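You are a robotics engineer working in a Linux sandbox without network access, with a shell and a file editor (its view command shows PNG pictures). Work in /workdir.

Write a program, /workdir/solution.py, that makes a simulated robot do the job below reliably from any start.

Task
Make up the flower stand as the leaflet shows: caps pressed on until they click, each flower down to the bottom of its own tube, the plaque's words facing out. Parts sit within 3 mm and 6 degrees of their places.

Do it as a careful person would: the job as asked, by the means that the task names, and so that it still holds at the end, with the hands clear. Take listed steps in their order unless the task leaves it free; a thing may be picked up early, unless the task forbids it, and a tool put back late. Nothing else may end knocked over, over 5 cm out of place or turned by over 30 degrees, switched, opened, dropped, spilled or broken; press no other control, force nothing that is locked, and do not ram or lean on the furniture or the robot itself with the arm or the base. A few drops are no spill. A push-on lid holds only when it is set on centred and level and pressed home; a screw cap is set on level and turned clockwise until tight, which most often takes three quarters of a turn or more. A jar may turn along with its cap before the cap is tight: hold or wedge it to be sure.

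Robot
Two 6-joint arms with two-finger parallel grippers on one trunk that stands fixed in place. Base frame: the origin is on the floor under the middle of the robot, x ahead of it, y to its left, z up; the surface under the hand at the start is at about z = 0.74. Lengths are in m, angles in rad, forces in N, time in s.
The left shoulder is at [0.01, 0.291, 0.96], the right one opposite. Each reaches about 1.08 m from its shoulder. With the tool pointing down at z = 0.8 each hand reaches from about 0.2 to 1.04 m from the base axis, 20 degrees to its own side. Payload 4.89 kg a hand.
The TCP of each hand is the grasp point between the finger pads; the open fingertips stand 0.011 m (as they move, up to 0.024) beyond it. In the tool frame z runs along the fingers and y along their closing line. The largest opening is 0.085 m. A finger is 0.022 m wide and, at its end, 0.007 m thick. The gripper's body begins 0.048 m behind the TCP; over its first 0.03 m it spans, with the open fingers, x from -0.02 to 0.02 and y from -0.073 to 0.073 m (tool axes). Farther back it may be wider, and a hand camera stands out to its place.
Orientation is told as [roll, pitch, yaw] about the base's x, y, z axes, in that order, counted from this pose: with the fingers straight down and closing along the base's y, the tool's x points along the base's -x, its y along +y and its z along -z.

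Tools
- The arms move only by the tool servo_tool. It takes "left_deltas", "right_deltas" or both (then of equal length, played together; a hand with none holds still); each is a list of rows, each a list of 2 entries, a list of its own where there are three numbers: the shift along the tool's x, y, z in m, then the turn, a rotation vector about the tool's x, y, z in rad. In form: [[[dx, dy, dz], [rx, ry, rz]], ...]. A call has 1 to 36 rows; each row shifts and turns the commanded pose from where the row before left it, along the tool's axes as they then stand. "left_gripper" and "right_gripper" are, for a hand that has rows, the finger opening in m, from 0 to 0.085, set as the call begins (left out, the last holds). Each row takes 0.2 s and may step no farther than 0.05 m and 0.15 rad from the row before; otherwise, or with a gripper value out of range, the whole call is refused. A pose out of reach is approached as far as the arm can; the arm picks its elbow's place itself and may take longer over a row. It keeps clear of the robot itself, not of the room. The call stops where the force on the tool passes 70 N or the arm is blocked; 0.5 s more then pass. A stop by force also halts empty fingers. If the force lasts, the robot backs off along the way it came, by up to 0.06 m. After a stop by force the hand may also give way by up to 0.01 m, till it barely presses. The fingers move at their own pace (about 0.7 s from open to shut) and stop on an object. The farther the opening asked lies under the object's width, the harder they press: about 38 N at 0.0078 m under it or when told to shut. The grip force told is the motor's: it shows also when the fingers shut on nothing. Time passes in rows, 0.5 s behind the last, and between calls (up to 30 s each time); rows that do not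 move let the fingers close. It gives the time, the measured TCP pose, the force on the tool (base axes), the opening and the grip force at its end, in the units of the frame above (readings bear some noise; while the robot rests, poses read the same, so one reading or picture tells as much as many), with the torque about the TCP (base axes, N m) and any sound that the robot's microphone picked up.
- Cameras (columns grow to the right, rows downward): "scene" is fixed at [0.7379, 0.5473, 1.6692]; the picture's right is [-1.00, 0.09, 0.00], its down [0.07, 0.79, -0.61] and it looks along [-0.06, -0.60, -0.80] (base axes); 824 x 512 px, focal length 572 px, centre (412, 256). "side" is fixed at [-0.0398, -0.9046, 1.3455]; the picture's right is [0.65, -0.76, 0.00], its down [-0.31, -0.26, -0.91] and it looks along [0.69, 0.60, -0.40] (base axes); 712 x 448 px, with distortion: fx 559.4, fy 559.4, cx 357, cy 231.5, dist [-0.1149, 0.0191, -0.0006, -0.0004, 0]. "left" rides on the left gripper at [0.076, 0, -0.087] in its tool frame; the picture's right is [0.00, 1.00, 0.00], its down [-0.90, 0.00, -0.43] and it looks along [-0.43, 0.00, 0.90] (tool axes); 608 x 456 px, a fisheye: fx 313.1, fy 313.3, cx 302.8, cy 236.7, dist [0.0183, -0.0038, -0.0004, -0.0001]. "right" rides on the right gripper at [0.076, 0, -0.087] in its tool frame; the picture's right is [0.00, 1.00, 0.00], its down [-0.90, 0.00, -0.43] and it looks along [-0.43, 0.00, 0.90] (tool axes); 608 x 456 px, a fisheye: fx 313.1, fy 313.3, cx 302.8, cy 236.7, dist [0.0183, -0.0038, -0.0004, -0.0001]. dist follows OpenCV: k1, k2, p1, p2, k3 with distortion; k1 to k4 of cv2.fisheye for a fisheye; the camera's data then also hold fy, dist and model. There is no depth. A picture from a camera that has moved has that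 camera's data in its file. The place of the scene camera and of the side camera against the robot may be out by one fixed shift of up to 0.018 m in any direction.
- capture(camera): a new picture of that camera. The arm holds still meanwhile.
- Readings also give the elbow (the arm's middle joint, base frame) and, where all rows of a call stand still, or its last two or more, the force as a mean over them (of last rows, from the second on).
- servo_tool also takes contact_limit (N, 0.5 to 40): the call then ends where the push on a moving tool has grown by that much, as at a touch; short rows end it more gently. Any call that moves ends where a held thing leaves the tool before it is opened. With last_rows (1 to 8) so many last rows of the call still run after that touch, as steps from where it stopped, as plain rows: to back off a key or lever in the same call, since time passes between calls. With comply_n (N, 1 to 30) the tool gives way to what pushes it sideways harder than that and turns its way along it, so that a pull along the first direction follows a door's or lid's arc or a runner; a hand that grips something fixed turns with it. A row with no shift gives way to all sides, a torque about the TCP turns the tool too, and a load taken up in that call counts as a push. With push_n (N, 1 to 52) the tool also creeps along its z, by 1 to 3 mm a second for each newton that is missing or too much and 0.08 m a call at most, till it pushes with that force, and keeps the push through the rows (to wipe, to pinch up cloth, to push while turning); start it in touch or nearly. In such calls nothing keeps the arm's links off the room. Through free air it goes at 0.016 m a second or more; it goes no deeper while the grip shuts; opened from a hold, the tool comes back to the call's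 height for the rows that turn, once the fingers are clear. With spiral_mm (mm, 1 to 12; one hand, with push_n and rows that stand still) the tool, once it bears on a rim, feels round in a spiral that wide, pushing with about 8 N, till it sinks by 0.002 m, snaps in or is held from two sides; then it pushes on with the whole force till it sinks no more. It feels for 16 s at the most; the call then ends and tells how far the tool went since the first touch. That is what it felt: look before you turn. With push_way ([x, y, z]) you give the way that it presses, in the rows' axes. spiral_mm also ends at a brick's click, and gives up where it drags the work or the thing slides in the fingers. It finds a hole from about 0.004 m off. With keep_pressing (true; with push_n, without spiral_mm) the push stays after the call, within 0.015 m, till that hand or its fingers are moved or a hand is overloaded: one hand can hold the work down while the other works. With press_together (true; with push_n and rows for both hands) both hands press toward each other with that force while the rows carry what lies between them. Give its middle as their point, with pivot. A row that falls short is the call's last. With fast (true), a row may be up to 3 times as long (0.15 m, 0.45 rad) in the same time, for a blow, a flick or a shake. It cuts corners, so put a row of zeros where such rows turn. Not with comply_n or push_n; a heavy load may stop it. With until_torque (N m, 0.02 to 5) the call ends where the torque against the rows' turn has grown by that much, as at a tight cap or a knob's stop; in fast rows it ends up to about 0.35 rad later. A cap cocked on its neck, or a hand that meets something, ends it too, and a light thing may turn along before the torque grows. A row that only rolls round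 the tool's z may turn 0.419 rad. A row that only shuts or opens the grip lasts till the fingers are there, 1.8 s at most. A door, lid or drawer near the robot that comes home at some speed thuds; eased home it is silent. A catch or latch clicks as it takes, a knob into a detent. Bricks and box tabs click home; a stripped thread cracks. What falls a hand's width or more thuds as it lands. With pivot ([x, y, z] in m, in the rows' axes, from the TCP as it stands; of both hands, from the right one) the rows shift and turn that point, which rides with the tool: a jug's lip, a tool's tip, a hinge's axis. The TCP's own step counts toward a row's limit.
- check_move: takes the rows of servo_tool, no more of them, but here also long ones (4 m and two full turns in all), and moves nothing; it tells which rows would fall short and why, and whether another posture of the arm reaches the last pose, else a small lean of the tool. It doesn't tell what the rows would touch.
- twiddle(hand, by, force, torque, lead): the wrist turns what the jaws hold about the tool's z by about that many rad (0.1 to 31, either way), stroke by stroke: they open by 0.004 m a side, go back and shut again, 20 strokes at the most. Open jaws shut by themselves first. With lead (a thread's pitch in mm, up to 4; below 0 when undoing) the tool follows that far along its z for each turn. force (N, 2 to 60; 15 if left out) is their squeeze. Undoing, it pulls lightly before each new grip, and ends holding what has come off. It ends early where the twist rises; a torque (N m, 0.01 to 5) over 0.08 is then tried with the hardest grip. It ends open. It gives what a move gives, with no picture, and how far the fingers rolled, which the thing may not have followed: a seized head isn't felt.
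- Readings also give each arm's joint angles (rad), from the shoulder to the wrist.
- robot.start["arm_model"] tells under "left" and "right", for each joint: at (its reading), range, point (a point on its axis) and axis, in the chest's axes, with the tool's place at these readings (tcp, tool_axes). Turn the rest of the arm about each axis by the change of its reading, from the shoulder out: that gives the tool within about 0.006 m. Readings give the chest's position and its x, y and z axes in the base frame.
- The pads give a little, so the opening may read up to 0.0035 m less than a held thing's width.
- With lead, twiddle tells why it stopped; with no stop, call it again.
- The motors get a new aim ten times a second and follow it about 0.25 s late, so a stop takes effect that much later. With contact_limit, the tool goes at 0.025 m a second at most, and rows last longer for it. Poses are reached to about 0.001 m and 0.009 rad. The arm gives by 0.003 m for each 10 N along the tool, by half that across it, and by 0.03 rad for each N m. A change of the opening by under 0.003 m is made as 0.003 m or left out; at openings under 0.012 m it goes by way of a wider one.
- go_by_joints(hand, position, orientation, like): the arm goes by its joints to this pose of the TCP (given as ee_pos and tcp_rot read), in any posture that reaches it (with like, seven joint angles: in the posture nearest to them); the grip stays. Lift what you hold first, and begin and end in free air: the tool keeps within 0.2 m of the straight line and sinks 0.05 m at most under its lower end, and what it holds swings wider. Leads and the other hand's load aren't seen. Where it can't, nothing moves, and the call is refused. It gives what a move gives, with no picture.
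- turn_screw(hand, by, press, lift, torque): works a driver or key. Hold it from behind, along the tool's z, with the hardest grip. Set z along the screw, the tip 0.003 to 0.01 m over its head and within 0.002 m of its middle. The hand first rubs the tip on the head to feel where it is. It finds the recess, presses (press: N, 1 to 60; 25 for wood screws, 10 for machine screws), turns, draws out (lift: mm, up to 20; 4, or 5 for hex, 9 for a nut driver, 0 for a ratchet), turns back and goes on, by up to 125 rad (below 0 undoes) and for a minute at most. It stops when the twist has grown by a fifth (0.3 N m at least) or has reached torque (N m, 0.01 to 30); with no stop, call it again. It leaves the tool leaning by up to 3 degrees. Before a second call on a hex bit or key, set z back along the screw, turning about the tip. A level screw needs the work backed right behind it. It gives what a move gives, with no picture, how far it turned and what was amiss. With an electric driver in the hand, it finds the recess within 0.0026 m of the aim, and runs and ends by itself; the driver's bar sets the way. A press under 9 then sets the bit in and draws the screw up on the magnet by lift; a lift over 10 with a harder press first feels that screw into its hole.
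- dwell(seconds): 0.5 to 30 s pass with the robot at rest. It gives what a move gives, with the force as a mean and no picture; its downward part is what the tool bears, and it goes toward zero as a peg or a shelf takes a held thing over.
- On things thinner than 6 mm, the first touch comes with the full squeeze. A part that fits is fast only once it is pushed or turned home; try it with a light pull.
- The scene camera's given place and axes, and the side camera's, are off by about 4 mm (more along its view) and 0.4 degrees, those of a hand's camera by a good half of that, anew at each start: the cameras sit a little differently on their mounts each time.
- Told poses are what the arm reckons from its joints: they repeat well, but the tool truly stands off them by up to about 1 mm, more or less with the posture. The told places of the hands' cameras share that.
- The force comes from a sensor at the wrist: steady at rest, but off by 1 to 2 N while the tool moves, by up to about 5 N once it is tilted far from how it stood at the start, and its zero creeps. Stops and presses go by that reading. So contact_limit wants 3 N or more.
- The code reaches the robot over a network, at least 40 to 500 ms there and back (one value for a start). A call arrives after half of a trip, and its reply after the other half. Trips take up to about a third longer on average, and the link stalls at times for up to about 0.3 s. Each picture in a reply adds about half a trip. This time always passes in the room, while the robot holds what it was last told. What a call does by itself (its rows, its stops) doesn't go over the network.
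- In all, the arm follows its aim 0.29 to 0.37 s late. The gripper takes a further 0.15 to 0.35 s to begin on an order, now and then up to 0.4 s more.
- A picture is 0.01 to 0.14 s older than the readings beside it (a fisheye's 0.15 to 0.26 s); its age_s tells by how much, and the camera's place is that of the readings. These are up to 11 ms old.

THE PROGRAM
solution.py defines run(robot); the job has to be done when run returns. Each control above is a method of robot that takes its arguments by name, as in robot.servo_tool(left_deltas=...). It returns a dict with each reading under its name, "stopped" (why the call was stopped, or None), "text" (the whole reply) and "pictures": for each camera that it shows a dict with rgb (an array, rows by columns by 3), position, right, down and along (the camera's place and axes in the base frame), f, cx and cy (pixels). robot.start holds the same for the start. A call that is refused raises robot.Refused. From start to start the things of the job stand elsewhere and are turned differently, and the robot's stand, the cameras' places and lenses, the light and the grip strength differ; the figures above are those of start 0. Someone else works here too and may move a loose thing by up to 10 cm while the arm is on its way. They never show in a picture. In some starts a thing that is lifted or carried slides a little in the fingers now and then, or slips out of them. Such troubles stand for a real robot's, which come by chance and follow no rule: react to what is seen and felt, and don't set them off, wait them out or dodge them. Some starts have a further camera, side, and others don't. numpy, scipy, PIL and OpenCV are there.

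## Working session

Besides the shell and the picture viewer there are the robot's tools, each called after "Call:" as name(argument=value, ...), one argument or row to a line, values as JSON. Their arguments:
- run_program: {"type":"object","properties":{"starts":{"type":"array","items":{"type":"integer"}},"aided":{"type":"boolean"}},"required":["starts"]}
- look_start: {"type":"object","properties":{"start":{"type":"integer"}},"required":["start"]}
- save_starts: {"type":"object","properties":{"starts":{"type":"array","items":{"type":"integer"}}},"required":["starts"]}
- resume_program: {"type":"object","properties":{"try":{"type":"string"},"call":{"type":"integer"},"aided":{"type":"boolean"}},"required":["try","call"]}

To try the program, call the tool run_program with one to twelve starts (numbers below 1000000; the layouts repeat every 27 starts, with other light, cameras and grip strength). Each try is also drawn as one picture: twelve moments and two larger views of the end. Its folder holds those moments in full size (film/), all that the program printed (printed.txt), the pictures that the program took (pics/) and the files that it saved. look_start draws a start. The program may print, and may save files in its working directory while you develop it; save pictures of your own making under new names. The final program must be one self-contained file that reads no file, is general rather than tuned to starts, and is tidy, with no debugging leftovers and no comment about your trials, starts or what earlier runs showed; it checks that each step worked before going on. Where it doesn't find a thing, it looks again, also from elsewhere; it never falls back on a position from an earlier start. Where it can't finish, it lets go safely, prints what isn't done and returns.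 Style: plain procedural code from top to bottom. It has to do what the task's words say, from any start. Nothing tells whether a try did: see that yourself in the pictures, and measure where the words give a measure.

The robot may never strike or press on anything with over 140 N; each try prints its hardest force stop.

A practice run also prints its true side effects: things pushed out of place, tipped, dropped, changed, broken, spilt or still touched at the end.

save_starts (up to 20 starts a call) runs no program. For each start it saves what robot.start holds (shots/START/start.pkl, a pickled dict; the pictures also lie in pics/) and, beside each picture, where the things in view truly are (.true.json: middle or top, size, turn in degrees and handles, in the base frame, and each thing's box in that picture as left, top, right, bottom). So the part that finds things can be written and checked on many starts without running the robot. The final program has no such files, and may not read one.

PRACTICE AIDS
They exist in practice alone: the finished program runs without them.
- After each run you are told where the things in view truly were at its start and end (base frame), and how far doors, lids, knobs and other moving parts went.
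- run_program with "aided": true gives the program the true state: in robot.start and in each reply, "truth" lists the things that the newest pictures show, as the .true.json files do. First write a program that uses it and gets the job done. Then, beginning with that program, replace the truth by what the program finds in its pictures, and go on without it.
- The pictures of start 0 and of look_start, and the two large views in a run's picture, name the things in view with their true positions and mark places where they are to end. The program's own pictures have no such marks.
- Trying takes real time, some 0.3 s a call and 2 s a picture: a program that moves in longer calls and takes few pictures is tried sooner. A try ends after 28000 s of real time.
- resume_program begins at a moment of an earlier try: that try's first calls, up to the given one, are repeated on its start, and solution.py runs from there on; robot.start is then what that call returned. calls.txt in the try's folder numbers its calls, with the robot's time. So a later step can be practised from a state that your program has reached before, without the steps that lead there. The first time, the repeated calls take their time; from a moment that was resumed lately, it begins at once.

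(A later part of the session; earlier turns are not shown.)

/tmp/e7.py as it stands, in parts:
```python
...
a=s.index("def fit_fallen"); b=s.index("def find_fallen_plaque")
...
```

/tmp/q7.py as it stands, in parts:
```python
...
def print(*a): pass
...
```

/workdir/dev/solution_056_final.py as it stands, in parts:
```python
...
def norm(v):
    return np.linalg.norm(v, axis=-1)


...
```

Call:
run_program(
  starts=[308,335,297,299,301,303,305,307,309,310,312,314],
)

```text
start 308: the program ran to its end; ended at 1732 s after 923 calls; force stops 0; side effects: none; picture: runs/056_start308/film.png
truly, at the start (base frame, m): slate stand base middle [0.743, 0.016, 0.752], turned -91.0 degrees; stand post middle [0.472, 0.104, 0.78], turned -51.0 degrees; stand post middle [0.869, 0.001, 0.78], turned 17.0 degrees; top rail middle [0.628, 0.017, 0.746], turned -90.0 degrees; water tube middle [0.909, 0.414, 0.805], turned -90.0 degrees; short rose middle [1.025, -0.363, 0.752], turned -146.0 degrees; water tube middle [0.909, 0.354, 0.805], turned -90.0 degrees; short daisy middle [0.946, -0.317, 0.836], turned -69.0 degrees; water tube middle [0.908, 0.294, 0.805], turned -90.0 degrees; short gerbera middle [0.73, -0.4, 0.755], turned -70.0 degrees; water tube middle [0.908, 0.234, 0.805], turned -90.0 degrees; short carnation middle [1.106, -0.082, 0.755], turned 139.0 degrees; gift plaque middle [0.764, -0.216, 0.772], turned -94.0 degrees; tube cap middle [0.69, 0.41, 0.747], turned -23.0 degrees; tube cap middle [0.733, 0.465, 0.747], turned 88.0 degrees; tube cap middle [0.746, 0.545, 0.747], turned -35.0 degrees
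truly, at the end (base frame, m): slate stand base middle [0.743, 0.016, 0.752], turned -91.0 degrees; stand post middle [0.755, 0.152, 0.79], turned -91.0 degrees; stand post middle [0.748, -0.122, 0.79], turned 89.0 degrees; top rail middle [0.752, 0.015, 0.822], turned -91.0 degrees; water tube middle [0.751, 0.046, 0.805], turned -123.0 degrees; short rose middle [0.754, 0.109, 0.845], turned 93.0 degrees; water tube middle [0.753, 0.109, 0.805], turned -152.0 degrees; short daisy middle [0.75, 0.046, 0.851], turned 79.0 degrees; water tube middle [0.75, -0.015, 0.805], turned -152.0 degrees; short gerbera middle [0.749, -0.016, 0.832], turned -26.0 degrees; water tube middle [0.749, -0.077, 0.805], turned -122.0 degrees; short carnation middle [0.748, -0.078, 0.862], turned 74.0 degrees; gift plaque middle [0.714, 0.016, 0.774], turned -91.0 degrees; tube cap middle [0.751, 0.046, 0.861], turned -38.0 degrees; tube cap middle [0.753, 0.109, 0.861], turned -19.0 degrees; tube cap middle [0.75, -0.015, 0.861], turned -67.0 degrees
The flower stand is made up.

start 335: the program ran to its end; ended at 1430 s after 913 calls; force stops 0; side effects: none; picture: runs/056_start335/film.png
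truly, at the start (base frame, m): slate stand base middle [0.743, 0.016, 0.752], turned -91.0 degrees; stand post middle [0.472, 0.104, 0.78], turned -51.0 degrees; stand post middle [0.869, 0.001, 0.78], turned 17.0 degrees; top rail middle [0.628, 0.017, 0.746], turned -90.0 degrees; water tube middle [0.909, 0.414, 0.805], turned -90.0 degrees; short rose middle [1.025, -0.363, 0.752], turned -146.0 degrees; water tube middle [0.909, 0.354, 0.805], turned -90.0 degrees; short daisy middle [0.946, -0.317, 0.836], turned -69.0 degrees; water tube middle [0.908, 0.294, 0.805], turned -90.0 degrees; short gerbera middle [0.73, -0.4, 0.755], turned -70.0 degrees; water tube middle [0.908, 0.234, 0.805], turned -90.0 degrees; short carnation middle [1.106, -0.082, 0.755], turned 139.0 degrees; gift plaque middle [0.764, -0.216, 0.772], turned -94.0 degrees; tube cap middle [0.69, 0.41, 0.747], turned -23.0 degrees; tube cap middle [0.733, 0.465, 0.747], turned 88.0 degrees; tube cap middle [0.746, 0.545, 0.747], turned -35.0 degrees
truly, at the end (base frame, m): slate stand base middle [0.743, 0.016, 0.752], turned -91.0 degrees; stand post middle [0.755, 0.152, 0.79], turned -91.0 degrees; stand post middle [0.748, -0.122, 0.79], turned 89.0 degrees; top rail middle [0.752, 0.015, 0.822], turned -91.0 degrees; water tube middle [0.754, 0.108, 0.805], turned -152.0 degrees; short rose middle [0.754, 0.108, 0.845], turned 108.0 degrees; water tube middle [0.753, 0.046, 0.805], turned -152.0 degrees; short daisy middle [0.752, 0.047, 0.851], turned 75.0 degrees; water tube middle [0.751, -0.016, 0.805], turned -154.0 degrees; short gerbera middle [0.75, -0.017, 0.832], turned -11.0 degrees; water tube middle [0.75, -0.078, 0.805], turned -121.0 degrees; short carnation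 middle [0.748, -0.078, 0.862], turned 73.0 degrees; gift plaque middle [0.713, 0.016, 0.774], turned -91.0 degrees; tube cap middle [0.753, 0.046, 0.861], turned -37.0 degrees; tube cap middle [0.754, 0.108, 0.861], turned 71.0 degrees; tube cap middle [0.751, -0.016, 0.861], turned -53.0 degrees
Setback with the rose: the rose is not where it was seen
The flower stand is made up.

start 297: the program ran to its end; ended at 1630 s after 900 calls; force stops 0; side effects: none; picture: runs/056_start297/film.png
truly, at the start (base frame, m): slate stand base middle [0.731, -0.155, 0.752], turned -90.0 degrees; stand post middle [0.855, -0.09, 0.78], turned -75.0 degrees; stand post middle [0.664, 0.185, 0.78], turned -109.0 degrees; top rail middle [0.537, -0.114, 0.746], turned -86.0 degrees; water tube middle [0.843, 0.27, 0.805], turned -90.0 degrees; short rose middle [0.853, -0.656, 0.752], turned -93.0 degrees; water tube middle [0.843, 0.21, 0.805], turned -90.0 degrees; short daisy middle [0.651, -0.535, 0.764], turned -14.0 degrees; water tube middle [0.843, 0.15, 0.805], turned -90.0 degrees; short gerbera middle [0.913, -0.165, 0.756], turned -172.0 degrees; water tube middle [0.843, 0.09, 0.805], turned -90.0 degrees; short carnation middle [0.643, -0.268, 0.754], turned 172.0 degrees; gift plaque middle [0.704, -0.414, 0.772], turned -117.0 degrees; tube cap middle [0.612, 0.115, 0.747], turned 71.0 degrees; tube cap middle [0.628, -0.109, 0.747], turned 3.0 degrees; tube cap middle [0.842, 0.013, 0.747], turned 0.0 degrees
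truly, at the end (base frame, m): slate stand base middle [0.731, -0.155, 0.752], turned -90.0 degrees; stand post middle [0.741, -0.292, 0.79], turned -90.0 degrees; stand post middle [0.739, -0.018, 0.79], turned -90.0 degrees; top rail middle [0.74, -0.155, 0.822], turned -90.0 degrees; water tube middle [0.739, -0.186, 0.805], turned -99.0 degrees; short rose middle [0.739, -0.061, 0.845], turned 79.0 degrees; water tube middle [0.741, -0.248, 0.805], turned -150.0 degrees; short daisy middle [0.738, -0.124, 0.851], turned 103.0 degrees; water tube middle [0.739, -0.061, 0.805], turned -67.0 degrees; short gerbera middle [0.737, -0.186, 0.832], turned 151.0 degrees; water tube middle [0.739, -0.124, 0.805], turned -103.0 degrees; short carnation middle [0.741, -0.251, 0.862], turned 139.0 degrees; gift plaque middle [0.701, -0.155, 0.774], turned -90.0 degrees; tube cap middle [0.739, -0.186, 0.861], turned 38.0 degrees; tube cap middle [0.739, -0.061, 0.861], turned 23.0 degrees; tube cap middle [0.741, -0.248, 0.861], turned -89.0 degrees
Setback with the post: stopped in row 6 (right hand): the held thing left the tool
The flower stand is made up.

start 299: the program ran to its end; ended at 1149 s after 703 calls; force stops 0; side effects: none; picture: runs/056_start299/film.png
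truly, at the start (base frame, m): slate stand base middle [0.607, 0.053, 0.752], turned -92.0 degrees; stand post middle [0.502, 0.438, 0.78], turned -102.0 degrees; stand post middle [0.569, 0.26, 0.78], turned -161.0 degrees; top rail middle [0.471, -0.04, 0.746], turned 86.0 degrees; water tube middle [0.739, 0.38, 0.805], turned -84.0 degrees; short rose middle [0.485, -0.211, 0.752], turned -73.0 degrees; water tube middle [0.744, 0.321, 0.805], turned -84.0 degrees; short daisy middle [0.861, -0.454, 0.754], turned -169.0 degrees; water tube middle [0.75, 0.261, 0.805], turned -84.0 degrees; short gerbera middle [0.547, -0.412, 0.755], turned 141.0 degrees; water tube middle [0.756, 0.201, 0.805], turned -84.0 degrees; short carnation middle [0.759, -0.07, 0.754], turned -151.0 degrees; gift plaque middle [0.616, -0.211, 0.772], turned -103.0 degrees; tube cap middle [0.469, 0.362, 0.747], turned -115.0 degrees; tube cap middle [0.51, 0.213, 0.747], turned -31.0 degrees; tube cap middle [0.829, 0.43, 0.747], turned 90.0 degrees
truly, at the end (base frame, m): slate stand base middle [0.607, 0.053, 0.752], turned -92.0 degrees; stand post middle [0.62, 0.19, 0.79], turned -92.0 degrees; stand post middle [0.611, -0.084, 0.79], turned -92.0 degrees; top rail middle [0.616, 0.053, 0.822], turned 88.0 degrees; water tube middle [0.612, -0.04, 0.805], turned -140.0 degrees; short rose middle [0.619, 0.146, 0.845], turned 108.0 degrees; water tube middle [0.614, 0.021, 0.805], turned -71.0 degrees; short daisy middle [0.615, 0.082, 0.851], turned 98.0 degrees; water tube middle [0.616, 0.084, 0.806], turned -71.0 degrees; short gerbera middle [0.615, 0.021, 0.832], turned 125.0 degrees; water tube middle [0.619, 0.146, 0.805], turned -70.0 degrees; short carnation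 middle [0.612, -0.042, 0.862], turned 151.0 degrees; gift plaque middle [0.577, 0.054, 0.774], turned -92.0 degrees; tube cap middle [0.612, -0.04, 0.861], turned 132.0 degrees; tube cap middle [0.619, 0.146, 0.861], turned -15.0 degrees; tube cap middle [0.616, 0.084, 0.861], turned 71.0 degrees
The flower stand is made up.

start 301: the program ran to its end; ended at 1347 s after 802 calls; force stops 0; side effects: none; picture: runs/056_start301/film.png
truly, at the start (base frame, m): slate stand base middle [0.759, 0.016, 0.752], turned -89.0 degrees; stand post middle [0.908, 0.166, 0.78], turned 176.0 degrees; stand post middle [0.545, 0.169, 0.78], turned -86.0 degrees; top rail middle [0.651, -0.088, 0.746], turned 98.0 degrees; water tube middle [0.903, 0.445, 0.805], turned -90.0 degrees; short rose middle [0.883, -0.099, 0.752], turned 43.0 degrees; water tube middle [0.903, 0.385, 0.805], turned -90.0 degrees; short daisy middle [0.91, -0.461, 0.754], turned 144.0 degrees; water tube middle [0.902, 0.325, 0.805], turned -90.0 degrees; short gerbera middle [0.743, -0.448, 0.755], turned 148.0 degrees; water tube middle [0.902, 0.265, 0.805], turned -90.0 degrees; short carnation middle [1.02, -0.338, 0.754], turned -162.0 degrees; gift plaque middle [0.747, -0.258, 0.772], turned -76.0 degrees; tube cap middle [0.6, 0.114, 0.747], turned 16.0 degrees; tube cap middle [0.644, 0.174, 0.747], turned -90.0 degrees; tube cap middle [0.975, 0.3, 0.747], turned 23.0 degrees
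truly, at the end (base frame, m): slate stand base middle [0.759, 0.016, 0.752], turned -89.0 degrees; stand post middle [0.769, -0.121, 0.79], turned 91.0 degrees; stand post middle [0.766, 0.153, 0.79], turned -89.0 degrees; top rail middle [0.768, 0.016, 0.822], turned 91.0 degrees; water tube middle [0.767, 0.047, 0.805], turned -120.0 degrees; short rose middle [0.767, 0.108, 0.845], turned 81.0 degrees; water tube middle [0.766, 0.109, 0.805], turned -153.0 degrees; short daisy middle [0.766, 0.046, 0.851], turned 102.0 degrees; water tube middle [0.768, -0.015, 0.805], turned -170.0 degrees; short gerbera middle [0.768, -0.016, 0.832], turned 72.0 degrees; water tube middle [0.769, -0.077, 0.805], turned -118.0 degrees; short carnation middle [0.771, -0.078, 0.862], turned -178.0 degrees; gift plaque middle [0.73, 0.016, 0.774], turned -89.0 degrees; tube cap middle [0.767, 0.047, 0.861], turned 67.0 degrees; tube cap middle [0.768, -0.015, 0.861], turned -102.0 degrees; tube cap middle [0.769, -0.077, 0.861], turned -17.0 degrees
The flower stand is made up.

start 303: the program ran to its end; ended at 1197 s after 733 calls; force stops 0; side effects: none; picture: runs/056_start303/film.png
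truly, at the start (base frame, m): slate stand base middle [0.666, -0.145, 0.752], turned -91.0 degrees; stand post middle [0.816, -0.026, 0.78], turned 127.0 degrees; stand post middle [0.758, 0.393, 0.78], turned 67.0 degrees; top rail middle [0.553, -0.115, 0.746], turned -89.0 degrees; water tube middle [0.769, 0.297, 0.805], turned -86.0 degrees; short rose middle [0.413, -0.32, 0.752], turned 131.0 degrees; water tube middle [0.772, 0.237, 0.805], turned -86.0 degrees; short daisy middle [0.797, -0.638, 0.754], turned -84.0 degrees; water tube middle [0.776, 0.177, 0.805], turned -86.0 degrees; short gerbera middle [0.635, -0.575, 0.755], turned 84.0 degrees; water tube middle [0.78, 0.117, 0.805], turned -86.0 degrees; short carnation middle [0.883, -0.537, 0.755], turned 14.0 degrees; gift plaque middle [0.691, -0.388, 0.772], turned -71.0 degrees; tube cap middle [0.572, 0.205, 0.747], turned -111.0 degrees; tube cap middle [0.755, -0.136, 0.747], turned 172.0 degrees; tube cap middle [0.632, 0.257, 0.747], turned -16.0 degrees
truly, at the end (base frame, m): slate stand base middle [0.666, -0.145, 0.752], turned -91.0 degrees; stand post middle [0.676, -0.008, 0.79], turned 89.0 degrees; stand post middle [0.673, -0.282, 0.79], turned 89.0 degrees; top rail middle [0.675, -0.146, 0.822], turned -91.0 degrees; water tube middle [0.674, -0.238, 0.805], turned -175.0 degrees; short rose middle [0.675, -0.052, 0.845], turned 78.0 degrees; water tube middle [0.673, -0.177, 0.806], turned -93.0 degrees; short daisy middle [0.674, -0.115, 0.851], turned 99.0 degrees; water tube middle [0.675, -0.114, 0.805], turned -93.0 degrees; short gerbera middle [0.673, -0.177, 0.833], turned 101.0 degrees; water tube middle [0.675, -0.052, 0.805], turned -87.0 degrees; short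 carnation middle [0.675, -0.24, 0.862], turned 133.0 degrees; gift plaque middle [0.637, -0.144, 0.774], turned -91.0 degrees; tube cap middle [0.675, -0.114, 0.861], turned 163.0 degrees; tube cap middle [0.673, -0.177, 0.861], turned 0.0 degrees; tube cap middle [0.675, -0.052, 0.861], turned -60.0 degrees
The flower stand is made up.

start 305: the program ran to its end; ended at 1474 s after 798 calls; force stops 0; side effects: none; picture: runs/056_start305/film.png
truly, at the start (base frame, m): slate stand base middle [0.696, -0.02, 0.752], turned -91.0 degrees; stand post middle [0.713, 0.45, 0.78], turned 82.0 degrees; stand post middle [0.838, -0.055, 0.78], turned -126.0 degrees; top rail middle [0.608, -0.03, 0.746], turned -90.0 degrees; water tube middle [0.839, 0.408, 0.805], turned -87.0 degrees; short rose middle [0.754, -0.391, 0.752], turned -179.0 degrees; water tube middle [0.843, 0.348, 0.805], turned -87.0 degrees; short daisy middle [0.632, -0.461, 0.754], turned -77.0 degrees; water tube middle [0.846, 0.288, 0.805], turned -87.0 degrees; short gerbera middle [0.931, -0.338, 0.755], turned 6.0 degrees; water tube middle [0.85, 0.228, 0.805], turned -87.0 degrees; short carnation middle [0.598, -0.23, 0.755], turned 97.0 degrees; gift plaque middle [0.684, -0.301, 0.772], turned -81.0 degrees; tube cap middle [0.83, 0.148, 0.747], turned 111.0 degrees; tube cap middle [0.601, 0.167, 0.747], turned 88.0 degrees; tube cap middle [0.509, -0.075, 0.747], turned 60.0 degrees
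truly, at the end (base frame, m): slate stand base middle [0.696, -0.02, 0.752], turned -91.0 degrees; stand post middle [0.707, 0.117, 0.79], turned 89.0 degrees; stand post middle [0.702, -0.157, 0.79], turned -91.0 degrees; top rail middle [0.705, -0.021, 0.822], turned -91.0 degrees; water tube middle [0.704, -0.052, 0.805], turned -171.0 degrees; short rose middle [0.706, 0.072, 0.845], turned 132.0 degrees; water tube middle [0.703, -0.114, 0.805], turned -113.0 degrees; short daisy middle [0.705, 0.011, 0.851], turned 102.0 degrees; water tube middle [0.705, 0.011, 0.806], turned -78.0 degrees; short gerbera middle [0.704, -0.052, 0.833], turned 57.0 degrees; water tube middle [0.706, 0.072, 0.805], turned -83.0 degrees; short carnation middle [0.702, -0.115, 0.862], turned 108.0 degrees; gift plaque middle [0.666, -0.02, 0.774], turned -91.0 degrees; tube cap middle [0.703, -0.114, 0.861], turned 11.0 degrees; tube cap middle [0.705, 0.011, 0.861], turned 77.0 degrees; tube cap middle [0.704, -0.052, 0.861], turned 35.0 degrees
Setback with the daisy: stopped in row 5 (right hand): the held thing left the tool
The flower stand is made up.

start 307: the program ran to its end; ended at 1325 s after 756 calls; force stops 0; side effects: none; picture: runs/056_start307/film.png
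truly, at the start (base frame, m): slate stand base middle [0.683, -0.124, 0.752], turned -91.0 degrees; stand post middle [0.802, -0.002, 0.781], turned 9.0 degrees; stand post middle [0.951, 0.243, 0.78], turned -89.0 degrees; top rail middle [0.49, -0.174, 0.746], turned -134.0 degrees; water tube middle [0.83, 0.289, 0.805], turned -92.0 degrees; short rose middle [0.894, -0.544, 0.752], turned -1.0 degrees; water tube middle [0.828, 0.229, 0.805], turned -92.0 degrees; short daisy middle [0.961, -0.474, 0.754], turned -174.0 degrees; water tube middle [0.825, 0.17, 0.805], turned -92.0 degrees; short gerbera middle [0.798, -0.143, 0.756], turned -143.0 degrees; water tube middle [0.823, 0.11, 0.805], turned -92.0 degrees; short carnation middle [0.691, -0.542, 0.754], turned -22.0 degrees; gift plaque middle [0.598, -0.411, 0.772], turned -52.0 degrees; tube cap middle [0.552, 0.082, 0.747], turned 157.0 degrees; tube cap middle [0.812, -0.062, 0.747], turned -90.0 degrees; tube cap middle [0.664, 0.192, 0.747], turned -180.0 degrees
truly, at the end (base frame, m): slate stand base middle [0.683, -0.124, 0.752], turned -91.0 degrees; stand post middle [0.694, 0.012, 0.79], turned 89.0 degrees; stand post middle [0.688, -0.261, 0.79], turned -91.0 degrees; top rail middle [0.692, -0.124, 0.822], turned -91.0 degrees; water tube middle [0.692, -0.094, 0.805], turned -153.0 degrees; short rose middle [0.694, -0.03, 0.845], turned 106.0 degrees; water tube middle [0.689, -0.218, 0.805], turned -165.0 degrees; short daisy middle [0.69, -0.095, 0.851], turned 108.0 degrees; water tube middle [0.69, -0.156, 0.805], turned -78.0 degrees; short gerbera middle [0.688, -0.156, 0.832], turned 153.0 degrees; water tube middle [0.693, -0.031, 0.805], turned -77.0 degrees; short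 carnation middle [0.689, -0.22, 0.862], turned 166.0 degrees; gift plaque middle [0.653, -0.123, 0.774], turned -91.0 degrees; tube cap middle [0.692, -0.094, 0.861], turned 127.0 degrees; tube cap middle [0.689, -0.218, 0.861], turned -171.0 degrees; tube cap middle [0.69, -0.156, 0.861], turned -166.0 degrees
The flower stand is made up.

start 309: the program ran to its end; ended at 1218 s after 739 calls; force stops 0; side effects: none; picture: runs/056_start309/film.png
truly, at the start (base frame, m): slate stand base middle [0.703, -0.087, 0.752], turned -85.0 degrees; stand post middle [0.826, 0.02, 0.78], turned 112.0 degrees; stand post middle [0.542, 0.33, 0.78], turned 23.0 degrees; top rail middle [0.604, -0.093, 0.746], turned -89.0 degrees; water tube middle [0.855, 0.297, 0.805], turned -93.0 degrees; short rose middle [0.524, -0.44, 0.752], turned -69.0 degrees; water tube middle [0.852, 0.237, 0.805], turned -93.0 degrees; short daisy middle [0.898, -0.598, 0.754], turned 98.0 degrees; water tube middle [0.849, 0.177, 0.805], turned -93.0 degrees; short gerbera middle [0.816, -0.122, 0.755], turned 69.0 degrees; water tube middle [0.845, 0.117, 0.805], turned -93.0 degrees; short carnation middle [0.708, -0.555, 0.754], turned 146.0 degrees; gift plaque middle [0.683, -0.349, 0.772], turned -77.0 degrees; tube cap middle [0.506, -0.136, 0.747], turned 4.0 degrees; tube cap middle [0.478, 0.104, 0.747], turned -139.0 degrees; tube cap middle [0.679, 0.115, 0.747], turned -178.0 degrees
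truly, at the end (base frame, m): slate stand base middle [0.704, -0.087, 0.752], turned -85.0 degrees; stand post middle [0.7, 0.05, 0.79], turned 95.0 degrees; stand post middle [0.724, -0.223, 0.79], turned 95.0 degrees; top rail middle [0.712, -0.086, 0.822], turned -85.0 degrees; water tube middle [0.703, 0.007, 0.806], turned -149.0 degrees; short rose middle [0.704, 0.007, 0.845], turned 101.0 degrees; water tube middle [0.72, -0.179, 0.805], turned -133.0 degrees; short daisy middle [0.71, -0.056, 0.851], turned 130.0 degrees; water tube middle [0.714, -0.116, 0.806], turned -68.0 degrees; short gerbera middle [0.713, -0.116, 0.833], turned -53.0 degrees; water tube middle [0.709, -0.055, 0.805], turned -67.0 degrees; short carnation middle [0.721, -0.181, 0.862], turned 170.0 degrees; gift plaque middle [0.674, -0.089, 0.774], turned -85.0 degrees; tube cap middle [0.715, -0.117, 0.861], turned 0.0 degrees; tube cap middle [0.709, -0.055, 0.861], turned -163.0 degrees; tube cap middle [0.72, -0.179, 0.861], turned 113.0 degrees
The flower stand is made up.

start 310: the program ran to its end; ended at 1397 s after 805 calls; force stops 0; side effects: none; picture: runs/056_start310/film.png
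truly, at the start (base frame, m): slate stand base middle [0.643, 0.053, 0.752], turned 88.0 degrees; stand post middle [0.756, 0.133, 0.78], turned -161.0 degrees; stand post middle [0.477, 0.322, 0.78], turned -9.0 degrees; top rail middle [0.431, 0.029, 0.746], turned 61.0 degrees; water tube middle [0.782, 0.447, 0.805], turned -93.0 degrees; short rose middle [0.464, -0.266, 0.752], turned -48.0 degrees; water tube middle [0.779, 0.387, 0.805], turned -93.0 degrees; short daisy middle [0.805, -0.446, 0.754], turned -95.0 degrees; water tube middle [0.777, 0.327, 0.805], turned -93.0 degrees; short gerbera middle [0.619, -0.427, 0.755], turned 134.0 degrees; water tube middle [0.774, 0.267, 0.805], turned -93.0 degrees; short carnation middle [0.817, -0.028, 0.754], turned 176.0 degrees; gift plaque middle [0.669, -0.248, 0.772], turned -54.0 degrees; tube cap middle [0.664, 0.409, 0.747], turned -149.0 degrees; tube cap middle [0.926, 0.324, 0.747], turned -99.0 degrees; tube cap middle [0.841, 0.162, 0.747], turned -155.0 degrees
truly, at the end (base frame, m): slate stand base middle [0.643, 0.053, 0.752], turned 88.0 degrees; stand post middle [0.63, -0.083, 0.79], turned -92.0 degrees; stand post middle [0.64, 0.191, 0.79], turned -92.0 degrees; top rail middle [0.635, 0.054, 0.822], turned 88.0 degrees; water tube middle [0.631, -0.04, 0.805], turned -157.0 degrees; short rose middle [0.631, -0.038, 0.845], turned 134.0 degrees; water tube middle [0.636, 0.084, 0.805], turned -156.0 degrees; short daisy middle [0.633, 0.022, 0.851], turned 81.0 degrees; water tube middle [0.638, 0.146, 0.805], turned -110.0 degrees; short gerbera middle [0.637, 0.083, 0.832], turned 51.0 degrees; water tube middle [0.633, 0.023, 0.805], turned -140.0 degrees; short carnation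 middle [0.636, 0.148, 0.862], turned 1.0 degrees; gift plaque middle [0.673, 0.053, 0.774], turned 88.0 degrees; tube cap middle [0.636, 0.084, 0.861], turned -141.0 degrees; tube cap middle [0.638, 0.146, 0.861], turned -111.0 degrees; tube cap middle [0.633, 0.023, 0.861], turned -176.0 degrees
Setback with the rail: the rail is not where it was seen
The flower stand is made up.

start 312: the program ran to its end; ended at 1743 s after 878 calls; force stops 0; side effects: none; picture: runs/056_start312/film.png
truly, at the start (base frame, m): slate stand base middle [0.595, -0.096, 0.752], turned -94.0 degrees; stand post middle [0.916, 0.317, 0.78], turned -76.0 degrees; stand post middle [0.595, 0.368, 0.78], turned -150.0 degrees; top rail middle [0.494, -0.014, 0.746], turned -88.0 degrees; water tube middle [0.753, 0.325, 0.805], turned -94.0 degrees; short rose middle [0.852, -0.408, 0.752], turned 155.0 degrees; water tube middle [0.748, 0.266, 0.805], turned -94.0 degrees; short daisy middle [0.755, -0.589, 0.754], turned -121.0 degrees; water tube middle [0.744, 0.206, 0.805], turned -94.0 degrees; short gerbera middle [0.347, -0.225, 0.755], turned 37.0 degrees; water tube middle [0.739, 0.146, 0.805], turned -94.0 degrees; short carnation middle [0.655, -0.564, 0.754], turned -168.0 degrees; gift plaque middle [0.599, -0.336, 0.772], turned -89.0 degrees; tube cap middle [0.639, 0.448, 0.747], turned 9.0 degrees; tube cap middle [0.708, -0.067, 0.747], turned -64.0 degrees; tube cap middle [0.699, 0.423, 0.747], turned 81.0 degrees
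truly, at the end (base frame, m): slate stand base middle [0.596, -0.096, 0.752], turned -94.0 degrees; stand post middle [0.595, -0.233, 0.79], turned -94.0 degrees; stand post middle [0.613, 0.04, 0.79], turned -94.0 degrees; top rail middle [0.604, -0.097, 0.822], turned -94.0 degrees; water tube middle [0.61, -0.004, 0.805], turned -148.0 degrees; short rose middle [0.61, -0.004, 0.845], turned 107.0 degrees; water tube middle [0.602, -0.127, 0.805], turned -158.0 degrees; short daisy middle [0.605, -0.066, 0.851], turned 119.0 degrees; water tube middle [0.597, -0.189, 0.806], turned -157.0 degrees; short gerbera middle [0.6, -0.127, 0.832], turned 168.0 degrees; water tube middle [0.606, -0.065, 0.805], turned -83.0 degrees; short carnation middle [0.598, -0.188, 0.862], turned -53.0 degrees; gift plaque middle [0.566, -0.094, 0.774], turned -94.0 degrees; tube cap middle [0.61, -0.004, 0.861], turned -7.0 degrees; tube cap middle [0.597, -0.19, 0.861], turned 156.0 degrees; tube cap middle [0.602, -0.127, 0.861], turned 69.0 degrees
Setback with the gerbera: stopped in row 6 (right hand): the held thing left the tool
Setback with the gerbera: stopped in row 14 (right hand): the held thing left the tool
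The flower stand is made up.

start 314: the program ran to its end; ended at 1336 s after 847 calls; force stops 0; side effects: none; picture: runs/056_start314/film.png
truly, at the start (base frame, m): slate stand base middle [0.67, -0.145, 0.752], turned -94.0 degrees; stand post middle [0.545, 0.393, 0.78], turned -61.0 degrees; stand post middle [0.774, 0.04, 0.78], turned 79.0 degrees; top rail middle [0.573, -0.113, 0.746], turned -89.0 degrees; water tube middle [0.805, 0.312, 0.805], turned -94.0 degrees; short rose middle [0.667, -0.576, 0.752], turned 31.0 degrees; water tube middle [0.8, 0.252, 0.805], turned -94.0 degrees; short daisy middle [0.821, -0.645, 0.754], turned 134.0 degrees; water tube middle [0.796, 0.193, 0.805], turned -94.0 degrees; short gerbera middle [0.835, -0.42, 0.818], turned -113.0 degrees; water tube middle [0.791, 0.133, 0.805], turned -94.0 degrees; short carnation middle [0.871, -0.393, 0.755], turned -8.0 degrees; gift plaque middle [0.551, -0.433, 0.772], turned -124.0 degrees; tube cap middle [0.799, -0.153, 0.747], turned -128.0 degrees; tube cap middle [0.768, -0.071, 0.747], turned -68.0 degrees; tube cap middle [0.704, 0.306, 0.747], turned -152.0 degrees
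truly, at the end (base frame, m): slate stand base middle [0.67, -0.145, 0.752], turned -94.0 degrees; stand post middle [0.667, -0.283, 0.79], turned 86.0 degrees; stand post middle [0.689, -0.01, 0.79], turned 85.0 degrees; top rail middle [0.678, -0.146, 0.822], turned -95.0 degrees; water tube middle [0.685, -0.054, 0.806], turned -143.0 degrees; short rose middle [0.686, -0.053, 0.845], turned 73.0 degrees; water tube middle [0.676, -0.177, 0.805], turned -157.0 degrees; short daisy middle [0.679, -0.116, 0.851], turned 98.0 degrees; water tube middle [0.67, -0.239, 0.805], turned 171.0 degrees; short gerbera middle [0.674, -0.177, 0.832], turned 54.0 degrees; water tube middle [0.68, -0.115, 0.805], turned -82.0 degrees; short carnation middle [0.67, -0.241, 0.862], turned 155.0 degrees; gift plaque middle [0.64, -0.144, 0.774], turned -94.0 degrees; tube cap middle [0.676, -0.177, 0.861], turned 177.0 degrees; tube cap middle [0.67, -0.239, 0.861], turned 80.0 degrees; tube cap middle [0.685, -0.053, 0.861], turned -179.0 degrees
Setback with the post: stopped in row 4 (left hand): the held thing left the tool
Setback with the cap: the cap is not where it was seen
The flower stand is made up.
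```

```bash
cd /workdir; ls runs/056_start314 runs/056_start314/film; ls runs/056_start314/pics | tail -4; tail -5 runs/056_start314/calls.txt | cut -c1-200; cmp solution.py dev/solution_056_final.py && echo same
```

```text
runs/056_start314:
calls.txt
film
film.png
pics
printed.txt
solution.py

runs/056_start314/film:
00_0s.png
01_53s.png
02_107s.png
03_156s.png
04_230s.png
05_316s.png
06_440s.png
07_549s.png
08_757s.png
09_1041s.png
10_1156s.png
11_1336s.png
893_left.json
893_left.png
894_right.json
894_right.png
843 1324.1 s check_move
844 1329.2 s servo_tool
845 1329.3 s check_move
846 1334.8 s servo_tool
847 1336.5 s servo_tool
same
```

View /workdir/runs/056_start314/film.png

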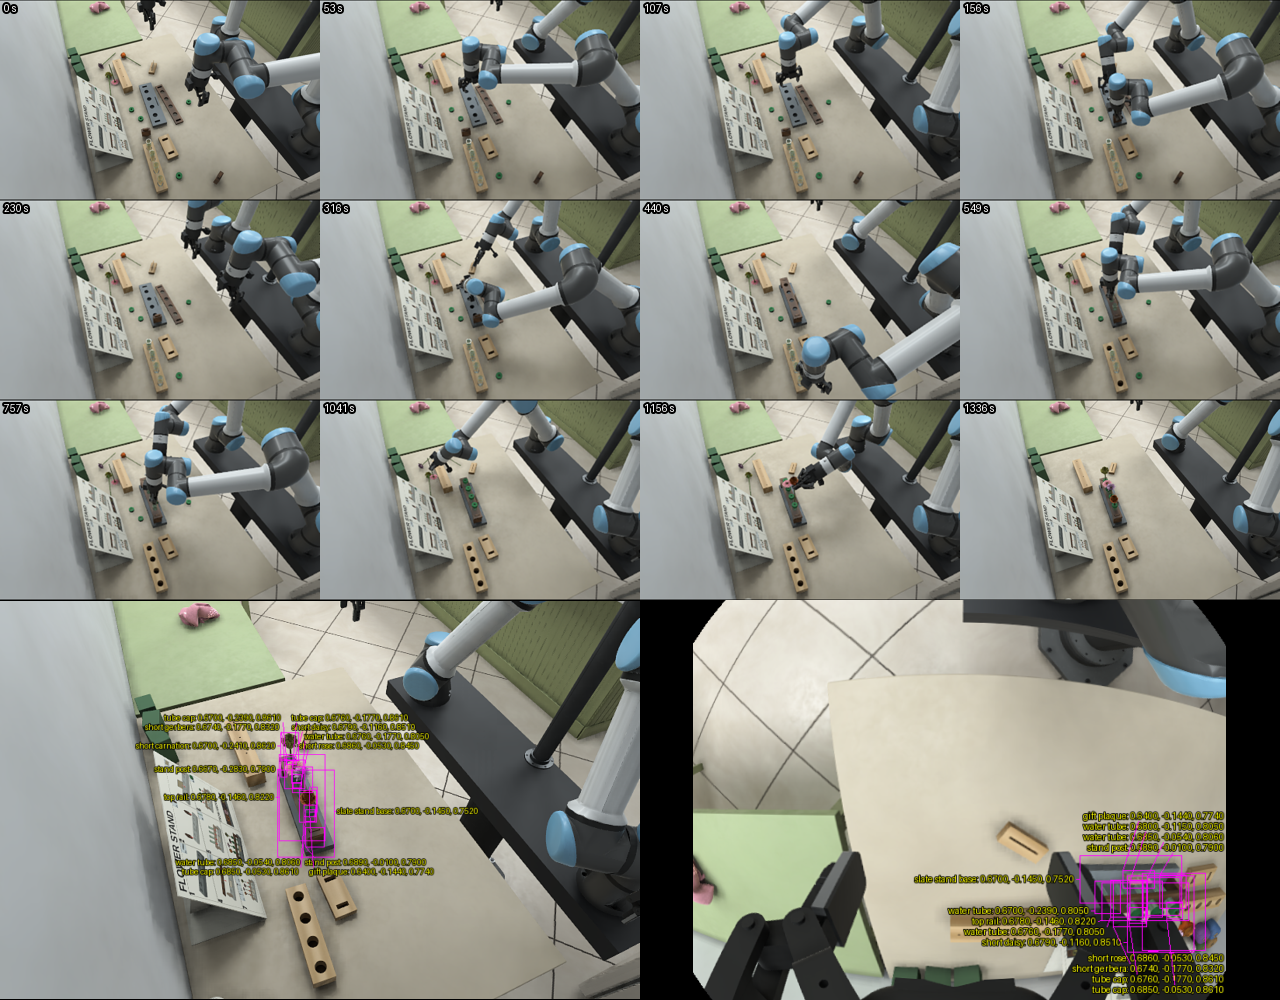

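```bash
cd /workdir; cat > /tmp/chk.py <<'E'
import numpy as np
from scipy.optimize import least_squares
# base x y yaw | posts | rail | plaque(+yaw) | tubes | rose daisy gerbera carnation  (mm, true end states of batch 056)
D={308:"743 16 -91|755 152 790 748 -122 790|752 15 822|714 16 774 -91|751 46 805 753 109 805 750 -15 805 749 -77 805|754 109 845 750 46 851 749 -16 832 748 -78 862",
335:"743 16 -91|755 152 790 748 -122 790|752 15 822|713 16 774 -91|754 108 805 753 46 805 751 -16 805 750 -78 805|754 108 845 752 47 851 750 -17 832 748 -78 862",
297:"731 -155 -90|741 -292 790 739 -18 790|740 -155 822|701 -155 774 -90|739 -186 805 741 -248 805 739 -61 805 739 -124 805|739 -61 845 738 -124 851 737 -186 832 741 -251 862",
299:"607 53 -92|620 190 790 611 -84 790|616 53 822|577 54 774 -92|612 -40 805 614 21 805 616 84 806 619 146 805|619 146 845 615 82 851 615 21 832 612 -42 862",
301:"759 16 -89|769 -121 790 766 153 790|768 16 822|730 16 774 -89|767 47 805 766 109 805 768 -15 805 769 -77 805|767 108 845 766 46 851 768 -16 832 771 -78 862",
303:"666 -145 -91|676 -8 790 673 -282 790|675 -146 822|637 -144 774 -91|674 -238 805 673 -177 806 675 -114 805 675 -52 805|675 -52 845 674 -115 851 673 -177 833 675 -240 862",
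305:"696 -20 -91|707 117 790 702 -157 790|705 -21 822|666 -20 774 -91|704 -52 805 703 -114 805 705 11 806 706 72 805|706 72 845 705 11 851 704 -52 833 702 -115 862",
307:"683 -124 -91|694 12 790 688 -261 790|692 -124 822|653 -123 774 -91|692 -94 805 689 -218 805 690 -156 805 693 -31 805|694 -30 845 690 -95 851 688 -156 832 689 -220 862",
309:"704 -87 -85|700 50 790 724 -223 790|712 -86 822|674 -89 774 -85|703 7 806 720 -179 805 714 -116 806 709 -55 805|704 7 845 710 -56 851 713 -116 833 721 -181 862",
310:"643 53 88|630 -83 790 640 191 790|635 54 822|673 53 774 88|631 -40 805 636 84 805 638 146 805 633 23 805|631 -38 845 633 22 851 637 83 832 636 148 862",
312:"596 -96 -94|595 -233 790 613 40 790|604 -97 822|566 -94 774 -94|610 -4 805 602 -127 805 597 -189 806 606 -65 805|610 -4 845 605 -66 851 600 -127 832 598 -188 862",
314:"670 -145 -94|667 -283 790 689 -10 790|678 -146 822|640 -144 774 -94|685 -54 806 676 -177 805 670 -239 805 680 -115 805|686 -53 845 679 -116 851 674 -177 832 670 -241 862"}
SO=(-93,-31,31,93)
for k,s in D.items():
    b,po,ra,pl,tu,fl=[np.array(x.split(),float) for x in s.split('|')]
    po=po.reshape(-1,3); u=po[0,:2]-po[1,:2]; u/=np.linalg.norm(u); u*=np.sign(u@[np.cos(np.radians(b[2])),np.sin(np.radians(b[2]))])
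    loc=lambda p:np.column_stack([(p[:,:2]-b[:2])@u,(p[:,:2]-b[:2])@[-u[1],u[0]],p[:,2]])
    srt=lambda p:p[np.argsort(p[:,0])]
    e=lambda p,g:np.linalg.norm(p-np.array(g),axis=1)
    print(k,'post %.1f'%e(srt(loc(po)),[(-137,8,790),(137,8,790)]).max(),'rail %.1f'%e(loc(ra[None]),[(0,8,822)])[0],'plaque %.1f yaw %d'%(e(loc(pl[None,:3]),[(0,-30,774)])[0],pl[3]-b[2]),
      'tube %.1f'%e(srt(loc(tu.reshape(-1,3))),[(x,8,805.5) for x in SO]).max(),'flowers',e(loc(fl.reshape(-1,3)),[(x,8,z) for x,z in zip(SO,(845,851,832.3,862))]).round(1))
E
python /tmp/chk.py; python - <<'E'
import glob,cv2,numpy as np
ims=[]
for r in sorted(glob.glob('/workdir/runs/056_*')):
    f=sorted(glob.glob(r+'/pics/*_left.png'),key=lambda x:int(x.split('/')[-1].split('_')[0]))[-1]
    im=cv2.imread(f)[90:]; cv2.putText(im,r[-3:],(10,350),0,1,(0,0,255),2); ims.append(im)
cv2.imwrite('/workdir/pics/a.png',np.vstack([np.hstack(ims[i:i+3]) for i in range(0,12,3)]))
E
```

```text
308 post 1.0 rail 1.3 plaque 1.3 yaw 0 tube 1.2 flowers [0.7 2.  1.5 1. ]
335 post 1.0 rail 1.3 plaque 0.8 yaw 0 tube 1.7 flowers [1.  0.3 1.8 1. ]
297 post 1.0 rail 1.0 plaque 0.2 yaw 0 tube 1.4 flowers [1.2 0.8 2.2 3.3]
299 post 0.6 rail 1.0 plaque 0.0 yaw 0 tube 1.1 flowers [1.  2.  1.3 1.8]
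301 post 0.5 rail 1.0 plaque 1.1 yaw 0 tube 1.1 flowers [1.5 1.3 1.3 3.2]
303 post 0.5 rail 1.4 plaque 1.2 yaw 0 tube 1.2 flowers [0.1 1.  1.3 2.8]
305 post 0.5 rail 1.3 plaque 0.5 yaw 0 tube 1.2 flowers [0.9 0.5 1.2 1.9]
307 post 0.8 rail 1.0 plaque 0.3 yaw 0 tube 1.0 flowers [1.5 2.5 2.5 2.8]
309 post 0.2 rail 0.3 plaque 0.6 yaw 0 tube 1.5 flowers [0.7 0.9 2.2 2.2]
310 post 0.8 rail 0.7 plaque 1.1 yaw 0 tube 1.2 flowers [1.8 0.9 1.6 3. ]
312 post 0.2 rail 0.5 plaque 0.1 yaw 0 tube 1.0 flowers [0.3 1.1 2.  1.3]
314 post 0.9 rail 0.4 plaque 1.4 yaw 0 tube 1.3 flowers [0.6 1.9 1.6 2.7]
```

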